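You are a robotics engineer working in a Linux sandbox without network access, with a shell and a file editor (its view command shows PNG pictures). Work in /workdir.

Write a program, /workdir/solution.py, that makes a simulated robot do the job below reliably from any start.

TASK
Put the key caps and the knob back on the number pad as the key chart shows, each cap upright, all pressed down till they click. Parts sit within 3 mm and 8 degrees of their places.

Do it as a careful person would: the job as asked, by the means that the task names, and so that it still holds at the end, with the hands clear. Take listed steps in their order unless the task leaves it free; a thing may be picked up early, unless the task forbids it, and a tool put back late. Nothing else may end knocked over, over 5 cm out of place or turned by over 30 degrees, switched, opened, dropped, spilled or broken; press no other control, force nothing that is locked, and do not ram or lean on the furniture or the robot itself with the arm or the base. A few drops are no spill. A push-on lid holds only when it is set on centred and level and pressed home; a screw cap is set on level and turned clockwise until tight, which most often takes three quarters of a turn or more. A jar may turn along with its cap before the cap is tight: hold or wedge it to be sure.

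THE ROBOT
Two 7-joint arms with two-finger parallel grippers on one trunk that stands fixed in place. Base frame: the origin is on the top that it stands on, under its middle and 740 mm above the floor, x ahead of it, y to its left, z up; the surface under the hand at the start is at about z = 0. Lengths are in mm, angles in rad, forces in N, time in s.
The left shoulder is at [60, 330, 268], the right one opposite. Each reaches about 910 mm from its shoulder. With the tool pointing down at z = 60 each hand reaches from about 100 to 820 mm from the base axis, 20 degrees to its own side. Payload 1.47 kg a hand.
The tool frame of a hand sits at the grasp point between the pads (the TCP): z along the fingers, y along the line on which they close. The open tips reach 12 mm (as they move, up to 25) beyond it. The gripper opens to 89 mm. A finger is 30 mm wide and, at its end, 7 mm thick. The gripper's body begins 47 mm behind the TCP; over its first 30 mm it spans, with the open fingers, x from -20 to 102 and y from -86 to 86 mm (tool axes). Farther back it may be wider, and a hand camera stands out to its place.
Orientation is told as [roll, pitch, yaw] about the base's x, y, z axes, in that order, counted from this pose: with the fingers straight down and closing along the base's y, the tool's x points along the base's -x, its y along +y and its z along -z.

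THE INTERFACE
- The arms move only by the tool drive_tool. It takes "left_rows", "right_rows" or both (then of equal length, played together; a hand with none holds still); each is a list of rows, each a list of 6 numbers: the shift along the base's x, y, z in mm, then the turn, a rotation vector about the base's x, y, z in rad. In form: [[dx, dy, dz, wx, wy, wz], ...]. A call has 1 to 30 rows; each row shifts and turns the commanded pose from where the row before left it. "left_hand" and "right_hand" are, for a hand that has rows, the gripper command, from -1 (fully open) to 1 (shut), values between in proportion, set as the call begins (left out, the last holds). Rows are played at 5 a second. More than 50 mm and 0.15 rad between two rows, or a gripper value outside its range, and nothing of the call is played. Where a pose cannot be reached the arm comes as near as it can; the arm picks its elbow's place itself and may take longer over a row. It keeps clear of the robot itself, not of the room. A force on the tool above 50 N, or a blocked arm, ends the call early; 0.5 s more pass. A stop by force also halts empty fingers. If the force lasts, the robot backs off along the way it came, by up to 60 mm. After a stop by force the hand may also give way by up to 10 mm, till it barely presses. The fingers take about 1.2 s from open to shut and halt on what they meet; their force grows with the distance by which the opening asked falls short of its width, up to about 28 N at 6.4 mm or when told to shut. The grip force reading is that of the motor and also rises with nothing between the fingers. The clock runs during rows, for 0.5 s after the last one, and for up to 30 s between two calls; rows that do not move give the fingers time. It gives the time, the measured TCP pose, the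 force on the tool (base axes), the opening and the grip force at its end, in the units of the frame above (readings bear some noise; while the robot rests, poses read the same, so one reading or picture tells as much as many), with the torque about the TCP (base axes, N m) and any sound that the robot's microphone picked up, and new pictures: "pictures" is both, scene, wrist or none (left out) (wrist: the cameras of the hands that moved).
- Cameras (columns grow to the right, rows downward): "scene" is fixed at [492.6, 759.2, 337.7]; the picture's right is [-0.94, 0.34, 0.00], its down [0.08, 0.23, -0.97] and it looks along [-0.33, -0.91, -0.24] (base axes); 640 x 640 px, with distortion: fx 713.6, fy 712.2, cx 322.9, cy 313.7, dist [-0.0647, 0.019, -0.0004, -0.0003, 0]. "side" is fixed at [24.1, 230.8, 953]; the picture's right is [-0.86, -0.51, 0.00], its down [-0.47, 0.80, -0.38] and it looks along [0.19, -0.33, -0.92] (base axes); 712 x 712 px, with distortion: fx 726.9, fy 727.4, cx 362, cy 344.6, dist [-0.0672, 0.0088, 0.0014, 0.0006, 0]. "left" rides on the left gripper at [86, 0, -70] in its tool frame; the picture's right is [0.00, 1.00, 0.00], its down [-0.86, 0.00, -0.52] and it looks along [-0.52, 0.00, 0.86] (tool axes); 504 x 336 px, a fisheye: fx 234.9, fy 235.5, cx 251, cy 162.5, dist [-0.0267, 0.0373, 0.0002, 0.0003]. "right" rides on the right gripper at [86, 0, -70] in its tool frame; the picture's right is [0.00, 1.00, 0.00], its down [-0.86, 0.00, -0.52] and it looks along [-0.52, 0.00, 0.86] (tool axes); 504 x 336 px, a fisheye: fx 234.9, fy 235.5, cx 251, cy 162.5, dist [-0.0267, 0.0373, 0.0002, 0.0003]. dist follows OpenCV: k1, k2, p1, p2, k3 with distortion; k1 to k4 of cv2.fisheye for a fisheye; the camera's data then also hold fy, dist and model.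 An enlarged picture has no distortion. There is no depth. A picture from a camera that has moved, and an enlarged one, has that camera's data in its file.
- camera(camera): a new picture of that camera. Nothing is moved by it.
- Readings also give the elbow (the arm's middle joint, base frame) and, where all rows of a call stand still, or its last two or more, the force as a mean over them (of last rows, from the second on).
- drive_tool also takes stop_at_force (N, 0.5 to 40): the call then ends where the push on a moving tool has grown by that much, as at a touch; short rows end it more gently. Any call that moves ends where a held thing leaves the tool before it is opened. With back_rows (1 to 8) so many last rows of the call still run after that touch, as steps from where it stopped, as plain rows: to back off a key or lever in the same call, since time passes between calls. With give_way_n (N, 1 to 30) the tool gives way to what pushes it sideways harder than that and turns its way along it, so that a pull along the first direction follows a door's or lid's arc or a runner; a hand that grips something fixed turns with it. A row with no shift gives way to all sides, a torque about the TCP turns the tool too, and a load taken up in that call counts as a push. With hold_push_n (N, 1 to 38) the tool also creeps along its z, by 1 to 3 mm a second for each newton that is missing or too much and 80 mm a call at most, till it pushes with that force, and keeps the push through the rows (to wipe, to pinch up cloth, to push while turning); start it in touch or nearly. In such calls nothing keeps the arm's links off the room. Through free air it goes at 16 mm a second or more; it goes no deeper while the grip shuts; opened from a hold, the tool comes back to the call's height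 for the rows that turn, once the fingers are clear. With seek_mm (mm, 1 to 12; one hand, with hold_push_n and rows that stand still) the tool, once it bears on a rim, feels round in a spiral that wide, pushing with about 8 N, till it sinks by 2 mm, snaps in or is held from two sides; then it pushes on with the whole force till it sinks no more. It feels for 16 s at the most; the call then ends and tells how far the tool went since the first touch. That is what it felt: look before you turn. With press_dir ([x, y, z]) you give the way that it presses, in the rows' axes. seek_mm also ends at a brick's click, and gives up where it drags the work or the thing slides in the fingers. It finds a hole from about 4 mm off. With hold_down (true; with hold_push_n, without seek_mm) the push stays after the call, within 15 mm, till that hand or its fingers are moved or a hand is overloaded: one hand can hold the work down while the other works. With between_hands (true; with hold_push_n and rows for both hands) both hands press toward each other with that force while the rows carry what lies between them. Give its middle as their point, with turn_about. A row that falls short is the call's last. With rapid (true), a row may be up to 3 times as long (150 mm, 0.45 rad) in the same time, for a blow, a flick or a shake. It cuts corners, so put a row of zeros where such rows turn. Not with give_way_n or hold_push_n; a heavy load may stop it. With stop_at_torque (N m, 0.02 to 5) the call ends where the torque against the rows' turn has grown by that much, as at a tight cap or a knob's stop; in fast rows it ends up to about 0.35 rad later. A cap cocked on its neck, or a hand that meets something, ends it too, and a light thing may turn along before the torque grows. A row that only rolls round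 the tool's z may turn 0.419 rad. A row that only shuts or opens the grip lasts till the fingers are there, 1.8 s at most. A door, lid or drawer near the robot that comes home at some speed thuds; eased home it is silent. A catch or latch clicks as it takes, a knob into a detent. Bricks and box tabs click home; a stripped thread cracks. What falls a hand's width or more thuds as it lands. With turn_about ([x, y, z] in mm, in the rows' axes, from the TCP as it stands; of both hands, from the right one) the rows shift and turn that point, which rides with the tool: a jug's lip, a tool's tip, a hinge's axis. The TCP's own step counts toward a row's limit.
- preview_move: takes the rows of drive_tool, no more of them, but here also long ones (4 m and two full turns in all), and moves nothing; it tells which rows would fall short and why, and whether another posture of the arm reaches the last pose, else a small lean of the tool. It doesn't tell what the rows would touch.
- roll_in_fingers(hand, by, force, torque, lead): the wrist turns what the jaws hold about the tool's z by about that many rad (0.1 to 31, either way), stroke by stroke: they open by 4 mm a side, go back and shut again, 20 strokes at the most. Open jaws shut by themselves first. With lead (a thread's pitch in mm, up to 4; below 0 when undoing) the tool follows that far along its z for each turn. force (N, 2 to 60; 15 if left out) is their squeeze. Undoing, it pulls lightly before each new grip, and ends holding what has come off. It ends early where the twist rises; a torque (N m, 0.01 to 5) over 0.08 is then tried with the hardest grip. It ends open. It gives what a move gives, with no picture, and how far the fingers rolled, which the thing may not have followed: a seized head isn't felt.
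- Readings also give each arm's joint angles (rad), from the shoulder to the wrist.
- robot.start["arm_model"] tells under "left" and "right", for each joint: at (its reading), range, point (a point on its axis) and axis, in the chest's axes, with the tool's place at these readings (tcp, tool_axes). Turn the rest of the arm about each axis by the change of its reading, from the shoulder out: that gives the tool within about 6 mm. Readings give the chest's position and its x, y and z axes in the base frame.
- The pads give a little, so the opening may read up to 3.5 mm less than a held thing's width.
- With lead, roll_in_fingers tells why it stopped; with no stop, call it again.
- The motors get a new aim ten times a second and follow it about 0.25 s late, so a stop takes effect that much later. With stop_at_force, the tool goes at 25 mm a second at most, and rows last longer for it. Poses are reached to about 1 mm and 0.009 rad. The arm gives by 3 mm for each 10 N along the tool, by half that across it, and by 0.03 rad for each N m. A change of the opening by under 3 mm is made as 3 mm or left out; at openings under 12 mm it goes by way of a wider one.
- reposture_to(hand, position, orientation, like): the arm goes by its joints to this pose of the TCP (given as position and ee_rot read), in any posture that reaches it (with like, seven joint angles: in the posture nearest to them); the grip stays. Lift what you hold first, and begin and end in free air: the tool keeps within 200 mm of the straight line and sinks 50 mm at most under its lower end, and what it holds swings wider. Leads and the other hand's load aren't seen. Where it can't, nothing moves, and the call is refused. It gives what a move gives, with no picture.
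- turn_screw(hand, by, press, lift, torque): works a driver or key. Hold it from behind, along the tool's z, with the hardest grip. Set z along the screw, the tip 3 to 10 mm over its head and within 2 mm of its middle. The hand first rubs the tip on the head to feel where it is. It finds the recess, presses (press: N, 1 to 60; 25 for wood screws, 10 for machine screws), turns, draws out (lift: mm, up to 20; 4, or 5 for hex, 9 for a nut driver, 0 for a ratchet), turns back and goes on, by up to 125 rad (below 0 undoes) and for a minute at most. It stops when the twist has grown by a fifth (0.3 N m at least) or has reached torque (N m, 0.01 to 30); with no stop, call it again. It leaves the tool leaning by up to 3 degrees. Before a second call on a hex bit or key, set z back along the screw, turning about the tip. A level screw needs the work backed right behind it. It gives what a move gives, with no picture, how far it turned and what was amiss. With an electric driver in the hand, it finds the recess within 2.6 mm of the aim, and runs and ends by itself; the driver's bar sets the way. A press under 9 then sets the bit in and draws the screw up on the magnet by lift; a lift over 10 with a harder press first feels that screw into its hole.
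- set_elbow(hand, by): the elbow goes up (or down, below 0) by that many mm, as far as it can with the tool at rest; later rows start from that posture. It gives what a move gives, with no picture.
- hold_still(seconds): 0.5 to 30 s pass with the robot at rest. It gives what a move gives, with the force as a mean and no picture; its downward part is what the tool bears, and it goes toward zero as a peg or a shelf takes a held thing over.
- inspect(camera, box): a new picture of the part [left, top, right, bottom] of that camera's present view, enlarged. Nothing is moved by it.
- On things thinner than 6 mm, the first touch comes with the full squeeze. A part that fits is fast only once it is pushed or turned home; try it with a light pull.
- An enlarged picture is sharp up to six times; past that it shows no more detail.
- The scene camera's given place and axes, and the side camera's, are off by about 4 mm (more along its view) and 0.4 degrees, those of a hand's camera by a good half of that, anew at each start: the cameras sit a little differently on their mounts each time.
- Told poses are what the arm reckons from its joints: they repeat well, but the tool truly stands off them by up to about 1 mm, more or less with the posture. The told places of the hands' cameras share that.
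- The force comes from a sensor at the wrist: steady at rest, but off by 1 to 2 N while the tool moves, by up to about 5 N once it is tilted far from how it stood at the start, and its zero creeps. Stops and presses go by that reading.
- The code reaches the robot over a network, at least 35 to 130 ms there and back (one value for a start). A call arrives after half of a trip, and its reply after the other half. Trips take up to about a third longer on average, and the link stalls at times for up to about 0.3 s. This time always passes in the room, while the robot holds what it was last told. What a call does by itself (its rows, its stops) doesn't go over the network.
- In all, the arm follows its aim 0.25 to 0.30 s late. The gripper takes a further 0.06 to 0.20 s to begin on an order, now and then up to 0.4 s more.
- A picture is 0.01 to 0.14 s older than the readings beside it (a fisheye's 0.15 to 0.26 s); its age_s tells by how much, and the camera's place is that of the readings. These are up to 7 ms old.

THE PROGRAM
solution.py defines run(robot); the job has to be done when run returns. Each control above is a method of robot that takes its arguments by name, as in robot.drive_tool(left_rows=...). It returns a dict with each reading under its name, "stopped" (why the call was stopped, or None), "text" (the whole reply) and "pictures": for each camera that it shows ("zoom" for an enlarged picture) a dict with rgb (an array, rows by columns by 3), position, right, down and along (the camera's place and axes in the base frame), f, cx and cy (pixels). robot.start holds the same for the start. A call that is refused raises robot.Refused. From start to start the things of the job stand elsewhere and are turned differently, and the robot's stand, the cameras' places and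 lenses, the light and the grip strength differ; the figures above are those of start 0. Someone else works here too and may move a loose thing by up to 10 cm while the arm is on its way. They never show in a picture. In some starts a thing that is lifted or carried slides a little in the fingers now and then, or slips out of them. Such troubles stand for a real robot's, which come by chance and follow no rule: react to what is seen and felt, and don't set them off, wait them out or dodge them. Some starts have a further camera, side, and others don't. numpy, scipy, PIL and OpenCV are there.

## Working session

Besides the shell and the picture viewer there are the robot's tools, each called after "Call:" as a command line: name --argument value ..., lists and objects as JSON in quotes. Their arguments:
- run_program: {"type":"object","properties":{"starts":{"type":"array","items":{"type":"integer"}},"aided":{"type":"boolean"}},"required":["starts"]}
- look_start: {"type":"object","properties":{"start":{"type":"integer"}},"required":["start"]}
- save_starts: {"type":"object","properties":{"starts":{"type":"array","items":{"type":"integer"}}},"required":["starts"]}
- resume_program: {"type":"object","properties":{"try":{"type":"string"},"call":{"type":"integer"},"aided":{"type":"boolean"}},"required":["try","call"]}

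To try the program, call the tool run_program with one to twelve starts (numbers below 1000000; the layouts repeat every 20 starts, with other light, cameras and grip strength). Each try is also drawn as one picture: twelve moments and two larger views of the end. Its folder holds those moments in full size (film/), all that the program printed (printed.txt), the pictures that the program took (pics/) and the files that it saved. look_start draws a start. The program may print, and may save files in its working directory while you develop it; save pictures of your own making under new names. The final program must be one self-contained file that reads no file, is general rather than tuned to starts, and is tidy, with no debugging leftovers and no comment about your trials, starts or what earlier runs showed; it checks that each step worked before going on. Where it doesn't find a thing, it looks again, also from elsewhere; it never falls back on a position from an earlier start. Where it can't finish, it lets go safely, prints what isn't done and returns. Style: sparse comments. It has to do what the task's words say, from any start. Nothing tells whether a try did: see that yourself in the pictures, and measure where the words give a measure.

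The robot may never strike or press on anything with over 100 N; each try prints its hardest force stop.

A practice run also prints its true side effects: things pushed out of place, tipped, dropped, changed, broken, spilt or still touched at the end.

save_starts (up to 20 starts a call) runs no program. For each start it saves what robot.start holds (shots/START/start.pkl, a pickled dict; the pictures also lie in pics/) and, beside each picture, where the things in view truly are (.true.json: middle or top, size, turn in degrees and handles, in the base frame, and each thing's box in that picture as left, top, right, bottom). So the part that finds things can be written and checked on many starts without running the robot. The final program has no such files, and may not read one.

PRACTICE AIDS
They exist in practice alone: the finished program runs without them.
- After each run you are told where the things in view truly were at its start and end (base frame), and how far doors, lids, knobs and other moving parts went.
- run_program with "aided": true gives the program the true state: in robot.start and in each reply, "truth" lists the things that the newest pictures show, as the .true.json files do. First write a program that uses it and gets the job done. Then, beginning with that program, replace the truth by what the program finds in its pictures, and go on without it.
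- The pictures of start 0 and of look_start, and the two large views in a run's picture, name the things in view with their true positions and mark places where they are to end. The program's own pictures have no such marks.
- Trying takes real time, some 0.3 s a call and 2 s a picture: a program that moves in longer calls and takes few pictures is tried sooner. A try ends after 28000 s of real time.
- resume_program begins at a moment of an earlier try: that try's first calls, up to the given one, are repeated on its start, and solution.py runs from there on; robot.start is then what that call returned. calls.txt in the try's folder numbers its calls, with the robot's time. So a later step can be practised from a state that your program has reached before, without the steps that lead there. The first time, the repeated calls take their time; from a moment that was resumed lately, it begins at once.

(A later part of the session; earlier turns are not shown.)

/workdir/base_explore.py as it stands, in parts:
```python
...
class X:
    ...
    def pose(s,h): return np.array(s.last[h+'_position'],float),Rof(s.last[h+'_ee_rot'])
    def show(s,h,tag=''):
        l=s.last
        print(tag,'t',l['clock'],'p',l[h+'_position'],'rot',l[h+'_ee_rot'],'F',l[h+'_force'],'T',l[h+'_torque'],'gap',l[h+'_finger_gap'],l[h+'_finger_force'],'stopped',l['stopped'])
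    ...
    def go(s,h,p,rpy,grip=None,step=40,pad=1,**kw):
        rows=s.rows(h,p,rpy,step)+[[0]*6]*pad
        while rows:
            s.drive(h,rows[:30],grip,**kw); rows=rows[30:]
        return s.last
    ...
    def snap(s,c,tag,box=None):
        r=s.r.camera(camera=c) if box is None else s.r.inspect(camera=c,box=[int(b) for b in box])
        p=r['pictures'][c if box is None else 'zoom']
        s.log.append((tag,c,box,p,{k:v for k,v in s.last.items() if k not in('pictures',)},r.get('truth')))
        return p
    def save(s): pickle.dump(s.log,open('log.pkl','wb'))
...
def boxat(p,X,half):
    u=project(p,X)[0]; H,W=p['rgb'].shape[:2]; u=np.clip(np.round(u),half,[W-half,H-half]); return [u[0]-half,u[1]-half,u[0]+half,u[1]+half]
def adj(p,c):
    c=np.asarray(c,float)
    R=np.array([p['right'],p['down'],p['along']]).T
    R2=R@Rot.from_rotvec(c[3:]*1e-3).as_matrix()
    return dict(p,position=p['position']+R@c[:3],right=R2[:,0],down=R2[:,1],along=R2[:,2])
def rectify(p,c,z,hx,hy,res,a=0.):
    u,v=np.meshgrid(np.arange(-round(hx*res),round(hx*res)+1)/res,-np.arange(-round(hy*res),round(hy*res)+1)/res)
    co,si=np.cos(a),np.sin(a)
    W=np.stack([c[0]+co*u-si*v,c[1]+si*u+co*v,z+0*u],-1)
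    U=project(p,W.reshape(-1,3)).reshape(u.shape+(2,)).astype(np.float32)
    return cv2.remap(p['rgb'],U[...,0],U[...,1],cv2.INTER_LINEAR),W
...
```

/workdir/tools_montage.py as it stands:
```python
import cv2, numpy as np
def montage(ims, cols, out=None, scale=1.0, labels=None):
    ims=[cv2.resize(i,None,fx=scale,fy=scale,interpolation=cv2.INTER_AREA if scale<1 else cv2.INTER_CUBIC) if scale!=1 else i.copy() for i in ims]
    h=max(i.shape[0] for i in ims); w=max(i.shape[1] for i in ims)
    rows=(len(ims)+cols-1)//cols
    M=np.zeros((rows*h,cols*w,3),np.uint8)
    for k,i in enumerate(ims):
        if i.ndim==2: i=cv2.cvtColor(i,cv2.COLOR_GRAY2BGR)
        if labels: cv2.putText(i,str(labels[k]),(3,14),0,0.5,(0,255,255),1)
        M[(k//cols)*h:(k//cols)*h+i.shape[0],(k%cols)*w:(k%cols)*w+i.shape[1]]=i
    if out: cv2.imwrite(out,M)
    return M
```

View /workdir/tmp/a.png

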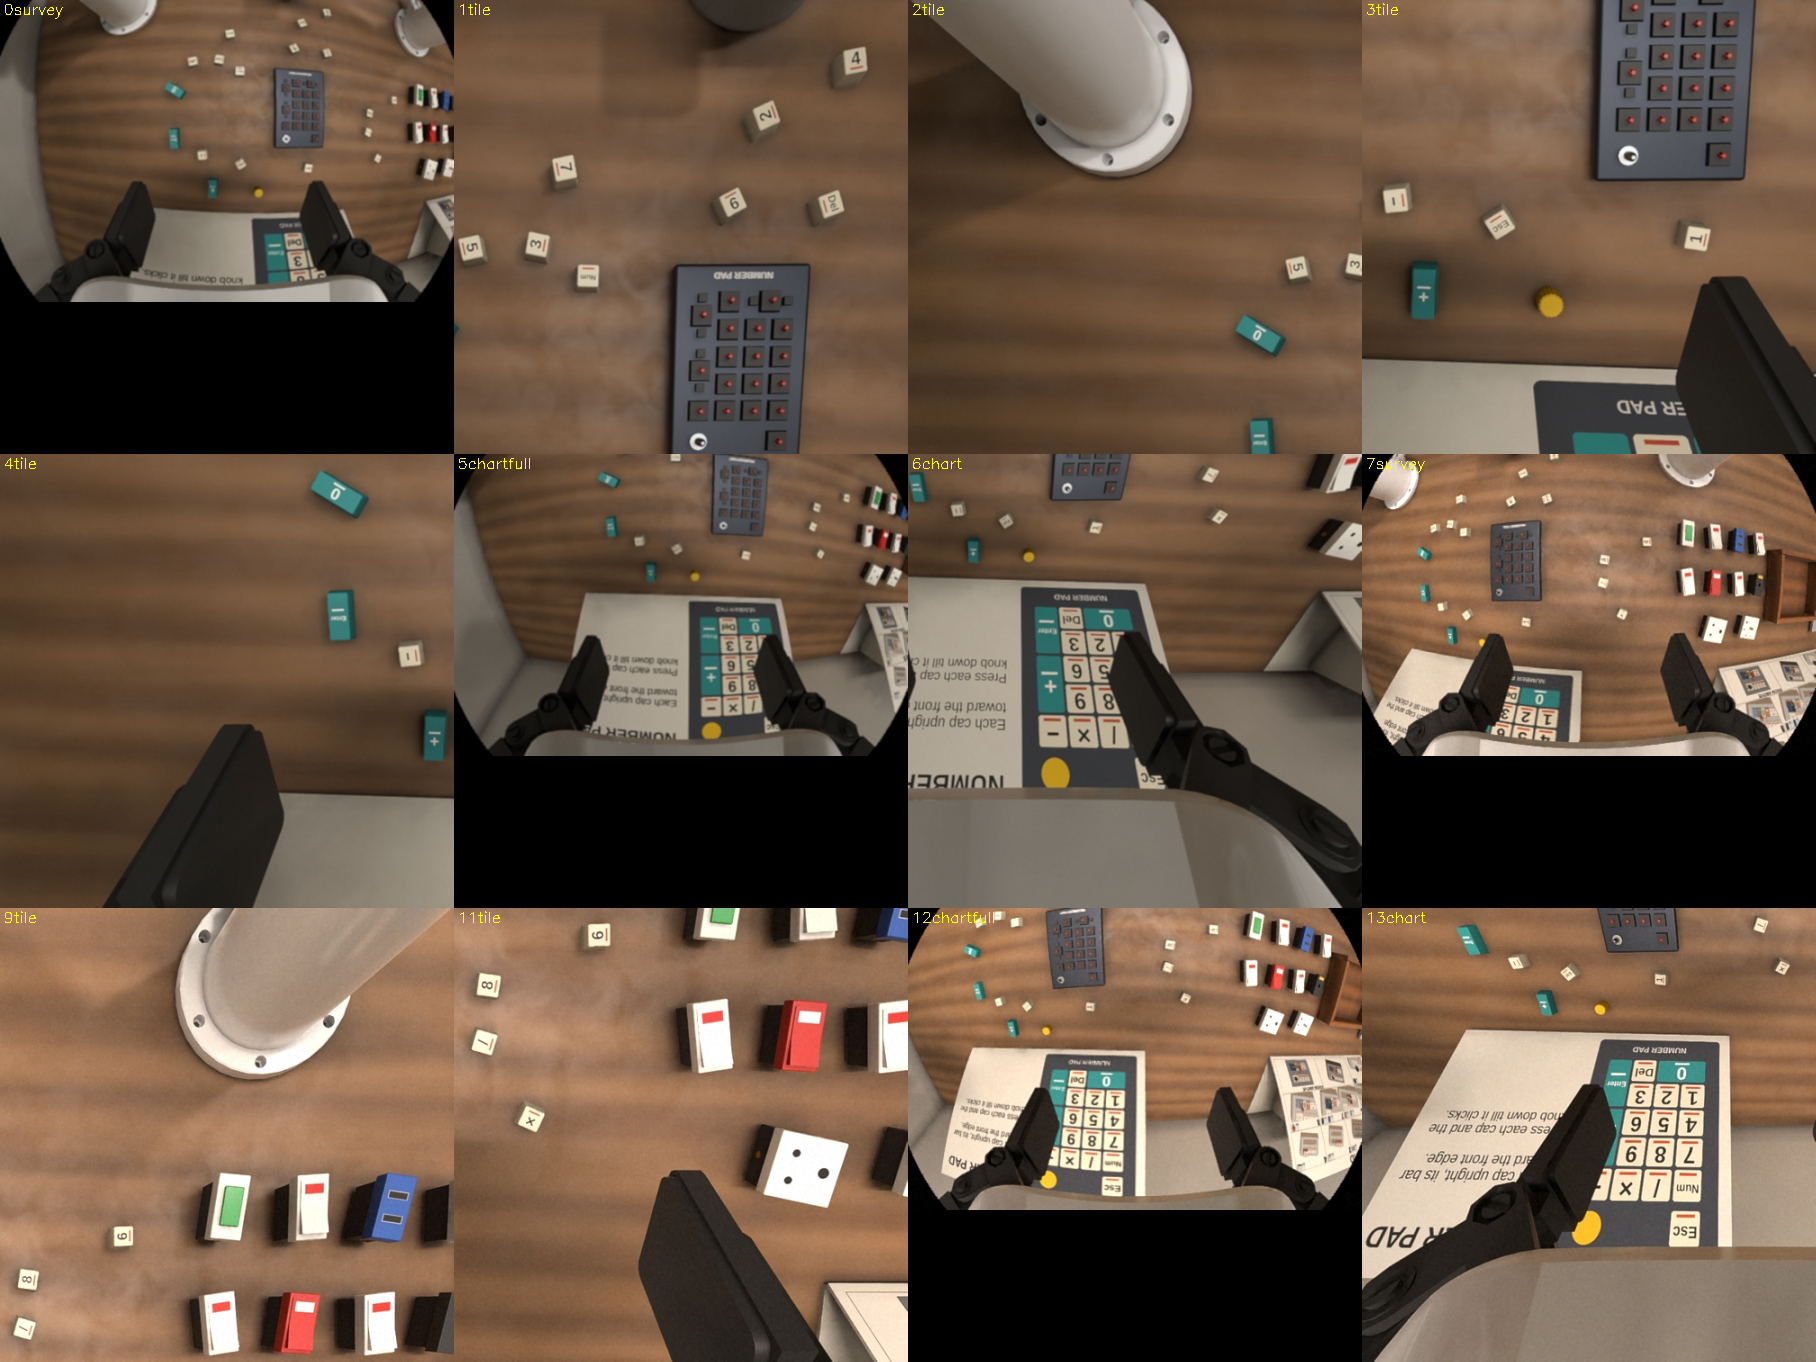

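```bash
cd /workdir; cat > tmp/mos.py <<'E'
import sys; sys.path.insert(0,'.')
from base_explore import *
from tools_montage import *
L=pickle.load(open('runs/006_start0/log.pkl','rb'))
ims=[]
for i in [0,7]:
    im,W=rectify(L[i][3],[290,0],14,380,290,1.2,-np.pi/2)
    f=im.astype(float); 
    hsv=cv2.cvtColor(im,cv2.COLOR_RGB2HSV)
    m=((f[...,1]>0.85*f[...,0])&(f[...,1]>100)).astype(np.uint8)
    n,lab,st,ce=cv2.connectedComponentsWithStats(m)
    im=im[...,::-1].copy()
    for k in range(1,n):
        if 60<st[k,4]<1200:
            w=W[int(ce[k][1]),int(ce[k][0])]
            cv2.putText(im,'%d,%d'%(w[0],w[1]),(int(ce[k][0])+10,int(ce[k][1])),0,0.4,(0,255,255),1)
    ims.append(im)
montage(ims,2,'tmp/a.png')
E
python3 tmp/mos.py
```

```text
(no output)
```

View /workdir/tmp/a.png

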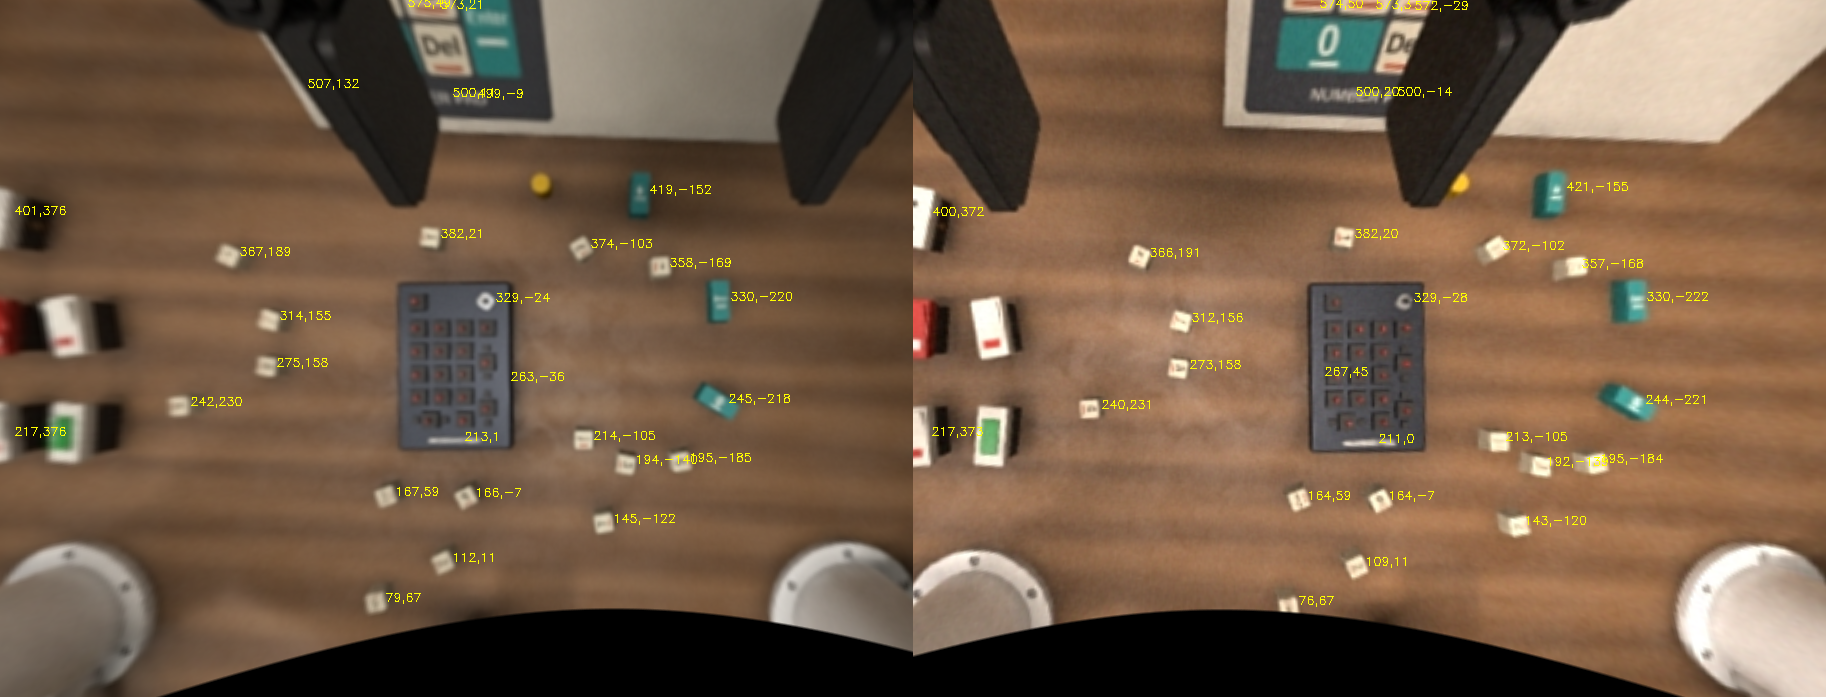

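```bash
cd /workdir; cat base_explore.py > solution.py; cat >> solution.py <<'E'
CAPS={'1':(382,22),'Esc':(373,-105),'knob':(426,-72),'+':(419,-154),'-':(358,-172),'Enter':(330,-222),'0':(244,-220),'5':(194,-188),'3':(192,-141),'Num':(212,-107),'7':(142,-123),'6':(164,-8),'2':(109,12),'4':(76,69),'Del':(164,59),'9':(241,233),'8':(275,159),'/':(313,157),'x':(367,191)}
def run(robot):
    x=X(robot)
    x.go('left',[400,520,380],[0,0,0.8])
    h='right'
    x.go(h,[350,-100,300],[0,0,0],grip=-1)
    for yaw0 in (0,-1.57):
        for n,c in CAPS.items():
            yaw=yaw0
            if c[0]<170: yaw=-2.6 if yaw0==0 else -2.0
            if c[0]>400 : yaw=-0.3 if yaw0==0 else -0.6
            d=np.array([np.cos(yaw),np.sin(yaw)])
            t=np.array(c)+d*(55 if 170<c[0]<400 else 20 if c[0]>400 else 0)
            if c[0]<170: t=np.array([max(c[0],170),c[1]])
            p0,R=x.pose(h); y0=x.last[h+'_ee_rot'][2]
            x.go(h,[t[0],t[1],120],[0,0,yaw],pad=3); x.show(h,n); print(x.last[h+'_joint angles'],x.last[h+'_elbow'])
            p=x.snap(h,'full')
            x.snap(h,n,boxat(p,[c[0],c[1],10],42))
    x.save()
E
```

```text
(no output)
```

Call:
run_program --starts '[0]'

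```text
start 0: the program ran to its end; ended at 86 s after 116 calls; force stops 0; side effects: none; picture: runs/007_start0/film.png
truly, at the start (base frame, mm): number pad middle [274.0, 2.0, 15.0], turned -90.0 degrees; volume knob middle [426.0, -72.0, 9.0], turned 124.0 degrees; key cap middle [373.0, -105.0, 7.0], turned -57.0 degrees; key cap middle [212.0, -107.0, 7.0], turned -91.0 degrees; key cap middle [313.0, 157.0, 7.0], turned 164.0 degrees; key cap middle [367.0, 191.0, 7.0], turned -114.0 degrees; key cap middle [358.0, -172.0, 7.0], turned -174.0 degrees; key cap middle [142.0, -123.0, 7.0], turned 11.0 degrees; key cap middle [275.0, 159.0, 7.0], turned 172.0 degrees; key cap middle [164.0, -8.0, 7.0], turned -62.0 degrees; long key cap middle [419.0, -154.0, 7.0], turned -93.0 degrees; key cap middle [76.0, 69.0, 7.0], turned 100.0 degrees; key cap middle [194.0, -188.0, 7.0], turned 11.0 degrees; key cap middle [241.0, 233.0, 7.0], turned -177.0 degrees; key cap middle [382.0, 22.0, 7.0], turned 172.0 degrees; key cap middle [109.0, 12.0, 7.0], turned -156.0 degrees
truly, at the end (base frame, mm): number pad middle [274.0, 2.0, 15.0], turned -90.0 degrees; volume knob middle [426.0, -72.0, 9.0], turned 124.0 degrees; key cap middle [373.0, -105.0, 7.0], turned -57.0 degrees; key cap middle [212.0, -107.0, 7.0], turned -91.0 degrees; key cap middle [313.0, 157.0, 7.0], turned 164.0 degrees; key cap middle [367.0, 191.0, 7.0], turned -114.0 degrees; key cap middle [358.0, -172.0, 7.0], turned -174.0 degrees; key cap middle [142.0, -123.0, 7.0], turned 11.0 degrees; key cap middle [275.0, 159.0, 7.0], turned 172.0 degrees; key cap middle [164.0, -8.0, 7.0], turned -62.0 degrees; long key cap middle [419.0, -154.0, 7.0], turned -93.0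 degrees; key cap middle [76.0, 69.0, 7.0], turned 100.0 degrees; key cap middle [194.0, -188.0, 7.0], turned 11.0 degrees; key cap middle [241.0, 233.0, 7.0], turned -177.0 degrees; key cap middle [382.0, 22.0, 7.0], turned 172.0 degrees; key cap middle [109.0, 12.0, 7.0], turned -156.0 degrees
 stopped None
[0.182, -1.005, 0.136, 3.089, 0.129, 1.063, -1.379] [-157.1, -363.1, 468.9]
5 t 65.6 p [193.5, -242.6, 119.8] rot [0.0, 0.002, -1.571] F [0.0, 0.0, 0.2] T [-0.01, 0.0, 0.0] gap 88.7 0.0 stopped None
[0.26, -1.339, 0.417, 3.159, 0.421, 1.321, -1.319] [-210.0, -380.1, 382.0]
3 t 67.4 p [192.2, -195.8, 119.9] rot [0.0, 0.002, -1.571] F [0.2, -0.4, 0.1] T [0.05, 0.02, 0.0] gap 88.7 0.1 stopped None
[0.34, -1.143, 0.552, 3.081, 0.541, 1.196, -1.197] [-183.0, -387.0, 429.8]
Num t 69.0 p [212.6, -162.4, 119.7] rot [0.0, 0.002, -1.571] F [-0.5, -0.2, 0.2] T [0.02, -0.07, 0.0] gap 88.7 0.1 stopped None
[0.265, -0.916, 0.648, 2.974, 0.586, 1.054, -1.19] [-148.1, -354.0, 480.1]
7 t 71.2 p [169.4, -122.5, 120.9] rot [0.0, -0.002, -1.993] F [0.1, -0.2, 0.3] T [0.03, 0.01, 0.0] gap 88.7 0.0 stopped None
[0.312, -1.002, 0.841, 2.925, 0.757, 1.154, -0.66] [-169.0, -363.1, 456.0]
6 t 73.2 p [170.4, -7.8, 119.8] rot [-0.002, -0.004, -2.002] F [-0.2, -0.2, 0.0] T [0.01, -0.04, 0.0] gap 88.7 0.0 stopped None
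[0.037, -0.672, 1.194, 2.599, 0.768, 0.99, -0.49] [-108.8, -287.1, 509.0]
2 t 74.8 p [169.9, 12.2, 119.7] rot [-0.002, -0.004, -2.002] F [-0.2, -0.3, 0.1] T [0.04, -0.03, 0.0] gap 88.7 0.0 stopped None
[-0.028, -0.628, 1.265, 2.539, 0.749, 0.972, -0.454] [-97.8, -275.0, 514.0]
4 t 76.6 p [169.9, 68.5, 119.5] rot [0.007, 0.007, -2.002] F [0.1, -0.5, 0.1] T [0.07, 0.01, 0.0] gap 88.7 0.0 stopped None
[-0.262, -0.571, 1.51, 2.367, 0.717, 0.946, -0.37] [-77.1, -239.1, 516.1]
Del t 78.1 p [170.0, 59.5, 120.4] rot [-0.002, -0.004, -1.993] F [-0.2, -0.2, 0.3] T [0.02, -0.03, 0.0] gap 88.7 0.0 stopped None
[-0.227, -0.562, 1.47, 2.389, 0.71, 0.955, -0.387] [-75.9, -245.0, 519.1]
9 t 80.3 p [241.0, 177.5, 120.2] rot [-0.003, 0.005, -1.575] F [-0.3, -0.5, 0.3] T [0.07, -0.04, 0.0] gap 88.7 0.1 stopped None
[-0.972, -0.656, 2.033, 1.878, 0.689, 1.047, -0.796] [-11.8, -140.0, 485.9]
8 t 82.3 p [274.9, 103.6, 119.4] rot [0.0, -0.003, -1.569] F [-0.1, -0.1, 0.3] T [0.01, 0.0, 0.01] gap 88.7 0.1 stopped None
[-0.878, -0.529, 1.892, 2.105, 0.621, 0.96, -0.904] [-5.1, -173.1, 513.0]
/ t 83.9 p [313.3, 102.0, 120.8] rot [0.0, -0.003, -1.569] F [-0.1, -0.4, 0.4] T [0.05, -0.02, 0.0] gap 88.7 0.0 stopped None
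[-1.021, -0.567, 1.943, 2.033, 0.639, 0.99, -0.977] [11.0, -157.0, 505.1]
x t 85.7 p [366.5, 136.5, 119.2] rot [0.005, 0.002, -1.569] F [-0.1, -0.4, 0.4] T [0.06, -0.01, 0.0] gap 88.7 0.1 stopped None
[-1.276, -0.707, 2.072, 1.791, 0.7, 1.077, -1.03] [42.9, -115.9, 473.8]
```

```bash
cd /workdir; cat runs/007*/printed.txt | paste - - | awk '{print $1,$5,$6,$7,$11,$26,$27,$28,$29,$30,$31,$32,$33,$34,$35,$36}'; cat > tmp/v.py <<'E'
import sys; sys.path.insert(0,'.')
from base_explore import *
from tools_montage import *
exec([l for l in open('runs/007_start0/solution.py') if l.startswith('CAPS')][0])
L=pickle.load(open('runs/007_start0/log.pkl','rb'))
cal=pickle.load(open('tmp/ba.pkl','rb'))[0][:6]
ims=[];lab=[]
for l in L:
    if l[0]=='full': continue
    ims.append(rectify(adj(l[3],cal),CAPS[l[0]],13.5,22,22,5,-np.pi/2)[0][...,::-1].copy()); lab.append(l[0])
montage(ims,8,'tmp/a.png',labels=lab)
E
python3 tmp/v.py
```

```text
1 [437.2, 21.6, 119.2] 0.0] 0.382, -0.77, 2.0, 0.339, 0.888, -2.628] [111.8, -190.0, 526.1]  
Esc [428.5, -104.3, 120.9] 0.002] 0.052, -0.888, 2.335, 0.066, 0.777, -2.646] [106.8, -288.1, 558.9]  
knob [444.6, -78.0, 119.7] -0.3] 0.194, -0.923, 2.231, 0.213, 0.805, -2.419] [109.2, -246.0, 548.9]  
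+ [437.9, -160.0, 120.3] -0.302] -0.042, -1.004, 2.405, -0.049, 0.759, -2.381] [105.9, -321.1, 562.0]  
- [413.5, -171.9, 119.6] -0.002] -0.195, -1.016, 2.492, -0.246, 0.77, -2.529] [100.0, -365.2, 561.0]  
Enter [385.3, -222.3, 120.0] -0.002] -0.419, -0.935, 2.632, -0.463, 0.819, -2.464] [69.8, -430.1, 547.9]  
0 [302.4, -219.4, 120.0] 0.009] row 5 (right hand): the arm was blocked (forearm on something
5 [270.0, -200.7, 120.4] 0.009] row 3 (right hand): the arm was blocked (forearm on something
3 [246.5, -141.6, 119.6] -0.002] -0.625, -0.459, 2.882, -0.346, 0.862, -2.089] [34.0, -463.0, 533.0]  
Num [267.7, -106.8, 120.0] -0.002] -0.443, -0.483, 2.761, -0.279, 0.798, -2.105] [60.1, -417.0, 553.1]  
7 [170.8, -123.6, 120.5] -2.599] -0.749, 0.216, 2.978, 0.192, 0.911, 0.387] [-51.1, -448.0, 518.0]  
6 [170.2, -8.0, 119.5] -2.599] -0.281, 0.393, 2.651, 0.148, 0.759, 0.586] [22.1, -343.0, 562.9]  
2 [169.7, 11.2, 119.9] -2.599] -0.223, 0.41, 2.601, 0.136, 0.745, 0.611] [31.8, -329.8, 563.9]  
4 [170.3, 69.2, 120.6] -2.599] -0.023, 0.468, 2.4, 0.009, 0.764, 0.754] [69.0, -283.9, 561.9]  
Del [169.5, 59.1, 119.2] -2.599] -0.054, 0.461, 2.436, 0.042, 0.756, 0.721] [64.0, -291.0, 563.0]  
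9 [297.4, 233.6, 119.9] -0.003] 0.67, 0.599, 1.534, -0.405, 1.068, -1.728] [203.8, -166.1, 471.0]  
8 [329.6, 158.9, 119.9] -0.002] 0.489, 0.634, 1.819, -0.351, 0.944, -1.84] [196.7, -217.0, 506.8]  
/ [368.7, 157.3, 119.9] 0.003] 0.552, 0.607, 1.719, -0.368, 0.991, -1.902] [213.0, -213.0, 495.0]  
x [421.5, 190.8, 119.6] -0.004] 0.733, 0.56, 1.417, -0.41, 1.101, -1.946] [239.0, -184.1, 455.9]  
1 [382.2, -32.6, 119.5] -1.569] 0.056, 0.398, 2.32, -0.028, 0.768, -0.808] [114.0, -289.0, 558.2]  
Esc [372.2, -159.2, 120.1] -1.566] -0.215, 0.257, 2.602, 0.077, 0.752, -1.133] [44.0, -320.0, 565.1]  
knob [442.9, -84.2, 119.9] -0.597] 0.11, 0.269, 2.248, -0.038, 0.794, -1.944] [134.1, -292.1, 554.1]  
+ [435.6, -164.9, 120.2] -0.602] -0.038, 0.197, 2.424, 0.01, 0.749, -2.133] [97.1, -311.0, 563.1]  
- [357.7, -226.8, 120.1] -1.571] -0.368, 0.218, 2.738, 0.113, 0.764, -1.325] [1.0, -326.1, 560.1]  
Enter [329.7, -277.2, 119.8] -1.571] -0.532, 0.119, 2.862, 0.086, 0.808, -1.443] [-44.1, -333.0, 547.1]  
0 [244.4, -275.8, 120.6] -1.571] -1.005, 0.136, 3.089, 0.129, 1.063, -1.379] [-157.1, -363.1, 468.9]  
5 [193.5, -242.6, 119.8] -1.571] -1.339, 0.417, 3.159, 0.421, 1.321, -1.319] [-210.0, -380.1, 382.0]  
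3 [192.2, -195.8, 119.9] -1.571] -1.143, 0.552, 3.081, 0.541, 1.196, -1.197] [-183.0, -387.0, 429.8]  
Num [212.6, -162.4, 119.7] -1.571] -0.916, 0.648, 2.974, 0.586, 1.054, -1.19] [-148.1, -354.0, 480.1]  
7 [169.4, -122.5, 120.9] -1.993] -1.002, 0.841, 2.925, 0.757, 1.154, -0.66] [-169.0, -363.1, 456.0]  
6 [170.4, -7.8, 119.8] -2.002] -0.672, 1.194, 2.599, 0.768, 0.99, -0.49] [-108.8, -287.1, 509.0]  
2 [169.9, 12.2, 119.7] -2.002] -0.628, 1.265, 2.539, 0.749, 0.972, -0.454] [-97.8, -275.0, 514.0]  
4 [169.9, 68.5, 119.5] -2.002] -0.571, 1.51, 2.367, 0.717, 0.946, -0.37] [-77.1, -239.1, 516.1]  
Del [170.0, 59.5, 120.4] -1.993] -0.562, 1.47, 2.389, 0.71, 0.955, -0.387] [-75.9, -245.0, 519.1]  
9 [241.0, 177.5, 120.2] -1.575] -0.656, 2.033, 1.878, 0.689, 1.047, -0.796] [-11.8, -140.0, 485.9]  
8 [274.9, 103.6, 119.4] -1.569] -0.529, 1.892, 2.105, 0.621, 0.96, -0.904] [-5.1, -173.1, 513.0]  
/ [313.3, 102.0, 120.8] -1.569] -0.567, 1.943, 2.033, 0.639, 0.99, -0.977] [11.0, -157.0, 505.1]  
x [366.5, 136.5, 119.2] -1.569] -0.707, 2.072, 1.791, 0.7, 1.077, -1.03] [42.9, -115.9, 473.8]  
```

View /workdir/tmp/a.png

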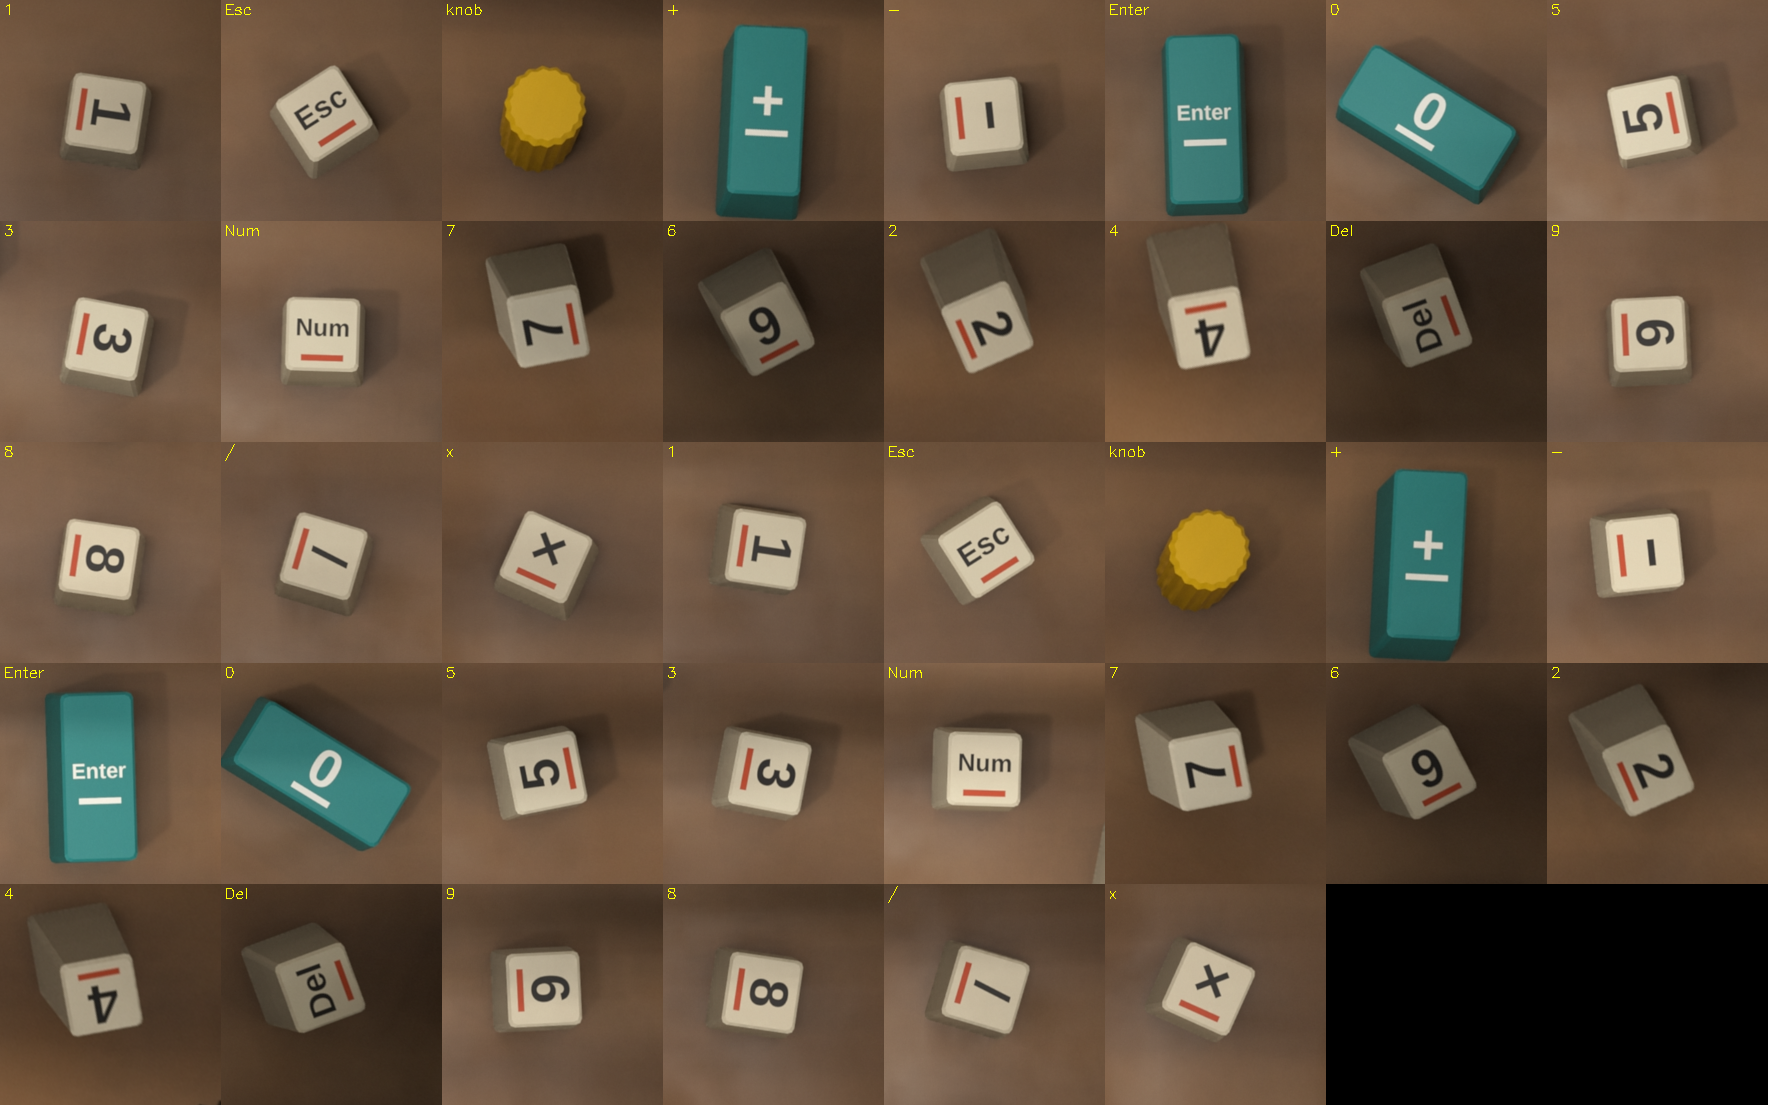

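```bash
cd /workdir; grep -A1 blocked runs/007*/printed.txt; python3 -c "
import pickle
L=pickle.load(open('runs/007_start0/log.pkl','rb'))
print(L[13][4]['text'])
L=pickle.load(open('runs/005_start0/log.pkl','rb'))
print(L[-1][4]['text'])
"; ls runs/007_start0/film
```

```text
0 t 19.0 p [302.4, -219.4, 120.0] rot [-0.002, -0.005, 0.009] F [0.1, -0.1, 0.0] T [0.01, 0.02, 0.01] gap 88.7 0.0 stopped stopped in row 5 (right hand): the arm was blocked (forearm on something outside); the commanded pose is now the measured one
[1.021, -0.684, -0.646, 2.868, -0.508, 0.913, -2.332] [6.9, -476.9, 522.0]
5 t 20.3 p [270.0, -200.7, 120.4] rot [-0.007, -0.012, 0.009] F [0.3, 0.0, 0.2] T [0.0, 0.04, 0.0] gap 88.7 0.0 stopped stopped in row 3 (right hand): the arm was blocked (forearm on something outside); the commanded pose is now the measured one
[1.044, -0.757, -0.545, 2.93, -0.473, 0.941, -2.231] [-1.0, -489.0, 511.9]
clock: 19.0
left_position: [400.0, 519.5, 380.5]
left_ee_rot: [0.002, 0.0, 0.799]
left_force: [0.2, -0.2, -0.1]
left_mean force: [0.12, -0.03, -0.42]
left_torque: [0.05, 0.0, 0.02]
left_finger_gap: 88.7
left_finger_force: 0.1
left_joint angles: [0.286, -0.372, -0.627, 1.892, -0.216, 1.557, -2.646]
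left_elbow: [4.9, 378.1, 555.9]
right_position: [302.4, -219.4, 120.0]
right_ee_rot: [-0.002, -0.005, 0.009]
right_force: [0.1, -0.1, 0.0]
right_mean force: [-1.97, 0.0, 0.44]
right_torque: [0.01, 0.02, 0.01]
right_finger_gap: 88.7
right_finger_force: 0.0
right_joint angles: [1.021, -0.684, -0.646, 2.868, -0.508, 0.913, -2.332]
right_elbow: [6.9, -476.9, 522.0]
right joints allow a turn about the tool's z of: [6.283, -1.222]
the right forearm leant on something, up to 54 N
chest position: [-0.2, -0.1, 268.1]
chest axes: [[1.0, 0.0, 0.0], [0.0, 1.0, 0.0], [0.0, 0.0, 1.0]]
hardest press of base, trunk or arm so far: 38 N
stops so far: 1
stopped in row 5 (right hand): the arm was blocked (forearm on something outside); the commanded pose is now the measured one
clock: 79.9
left_position: [229.8, 129.3, 230.3]
left_ee_rot: [0.004, 0.002, -1.574]
left_force: [0.0, -0.1, 0.1]
left_mean force: [-0.11, -0.24, 0.06]
left_torque: [0.03, -0.01, 0.0]
left_finger_gap: 88.7
left_finger_force: 0.0
left_joint angles: [2.039, -1.22, -0.799, 2.592, -0.744, 1.621, -3.061]
left_elbow: [211.8, 547.0, 403.1]
right_position: [214.0, -93.8, 103.4]
right_ee_rot: [0.052, -0.002, 0.002]
right_force: [-0.2, -0.5, 0.3]
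right_mean force: [-0.06, -0.44, 0.32]
right_torque: [0.07, -0.02, 0.01]
right_finger_gap: 15.1
right_finger_force: 27.9
right_joint angles: [2.143, -1.211, -1.213, 2.798, -1.131, 1.299, -1.328]
right_elbow: [245.9, -528.9, 388.0]
left joints allow a turn about the tool's z of: [0.524, -6.283]
chest position: [-0.2, -0.1, 268.1]
chest axes: [[1.0, 0.0, 0.0], [0.0, 1.0, 0.0], [0.0, 0.0, 1.0]]
hardest press of base, trunk or arm so far: 221 N
stops so far: 2
00_0s.png
01_7s.png
02_19s.png
03_24s.png
04_29s.png
05_41s.png
06_47s.png
07_60s.png
08_66s.png
09_71s.png
10_82s.png
11_86s.png
```

View /workdir/runs/007_start0/film.png

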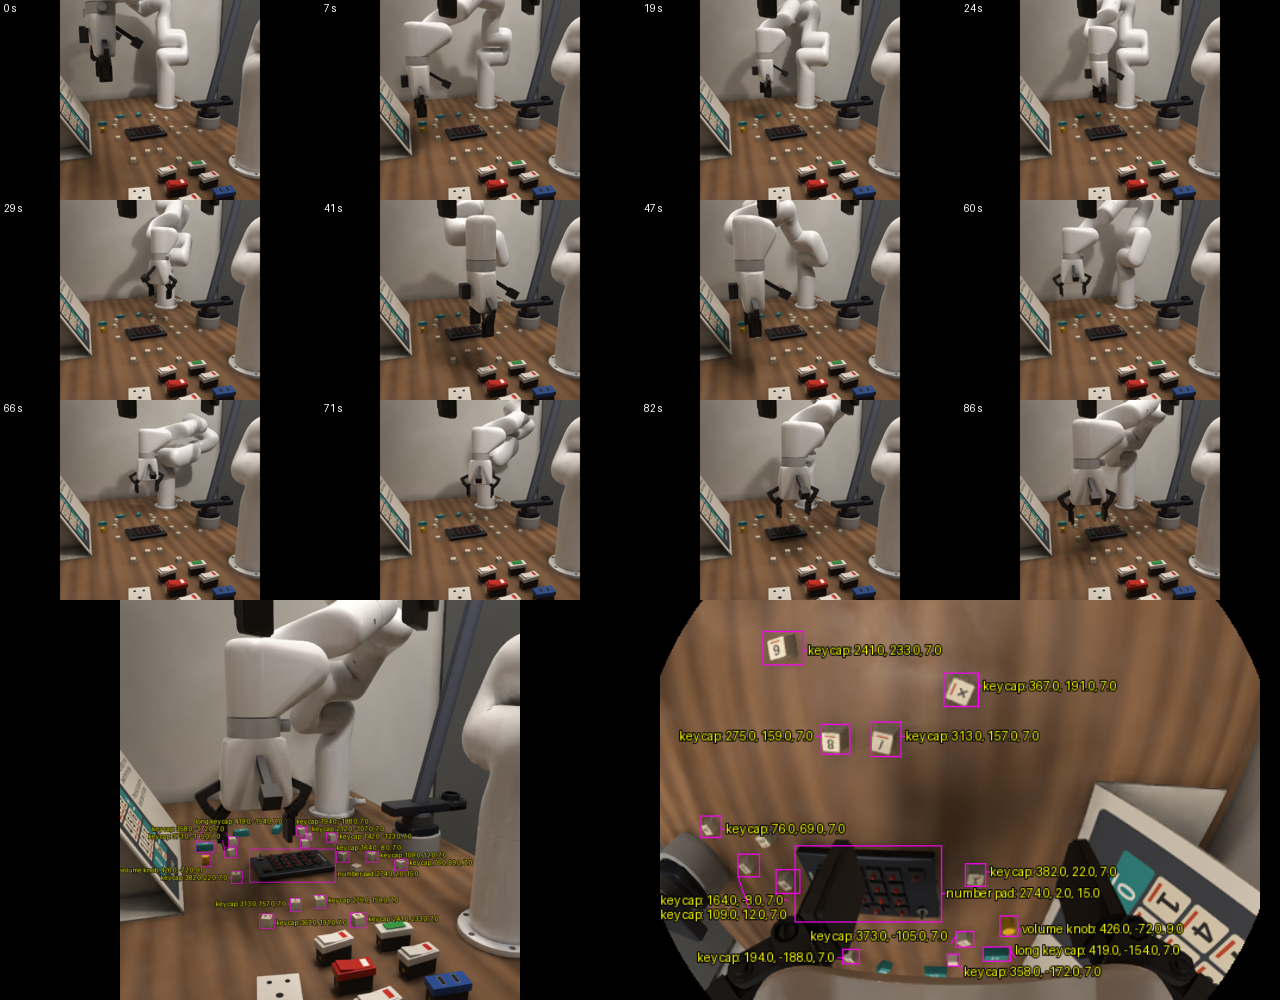

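```bash
cd /workdir; cat > tmp/walls.py <<'E'
import sys; sys.path.insert(0,'.')
from base_explore import *
from tools_montage import *
ims=[]
for s in range(20):
    d=pickle.load(open(f'shots/{s}/start.pkl','rb'))
    out=None
    for c in ['scene']:
        p=d['pictures'][c]
        im,W=rectify(p,[300,-150],0,700,550,0.3,-np.pi/2)
    im2,_=rectify(d['pictures']['right'],[300,-150],0,700,550,0.3,-np.pi/2)
    m=(im2.sum(2)>0)&(W[...,1]<-200)
    im[m]=im2[m]
    im=im[...,::-1].copy()
    for y in range(-800,600,100):
        u=int((700-(y+150))*0.3); cv2.line(im,(u,0),(u,400),(0,255,0) if y%500==0 else (0,110,0),1)
    for x in range(-200,900,100):
        v=int((550-(x-300))*0.3); cv2.line(im,(0,v),(500,v),(0,255,0) if x%500==0 else (0,110,0),1)
    e=d['right_elbow']; cv2.circle(im,(int((700-(e[1]+150))*0.3),int((550-(e[0]-300))*0.3)),4,(0,0,255),-1)
    ims.append(im); print(s,e,d['left_elbow'])
montage(ims,4,'tmp/a.png',labels=list(range(20)))
E
python3 tmp/walls.py
```

```text
0 [87.9, -427.1, 548.0] [57.0, 349.0, 565.0]
1 [138.9, -273.1, 548.8] [76.9, 274.9, 559.9]
2 [93.0, -402.9, 555.1] [43.0, 360.9, 564.0]
3 [86.9, -435.1, 545.1] [30.0, 429.2, 546.9]
4 [66.9, -479.8, 525.0] [28.8, 373.0, 561.0]
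5 [130.9, -281.9, 553.2] [32.8, 223.9, 545.1]
6 [86.0, -444.1, 541.9] [104.0, 461.9, 530.8]
7 [86.1, -436.9, 544.9] [48.0, 356.1, 564.0]
8 [27.0, -440.1, 543.1] [39.9, 363.1, 562.9]
9 [24.1, -442.9, 541.0] [56.2, 349.1, 564.9]
10 [107.0, -518.1, 494.0] [34.2, 421.1, 550.0]
11 [36.0, -515.9, 499.1] [201.0, 290.9, 527.0]
12 [88.0, -430.9, 547.1] [51.9, 353.1, 564.9]
13 [42.0, -503.1, 508.9] [82.1, 317.2, 565.0]
14 [34.0, -421.2, 550.1] [35.8, 418.9, 550.9]
15 [78.0, -329.1, 565.0] [-13.0, 469.1, 521.1]
16 [83.2, -450.1, 540.0] [76.0, 330.2, 564.9]
17 [30.0, -437.9, 543.9] [20.0, 380.1, 558.9]
18 [94.0, -297.9, 561.9] [83.9, 314.9, 564.1]
19 [91.0, -314.0, 563.9] [-13.0, 467.1, 521.8]
```

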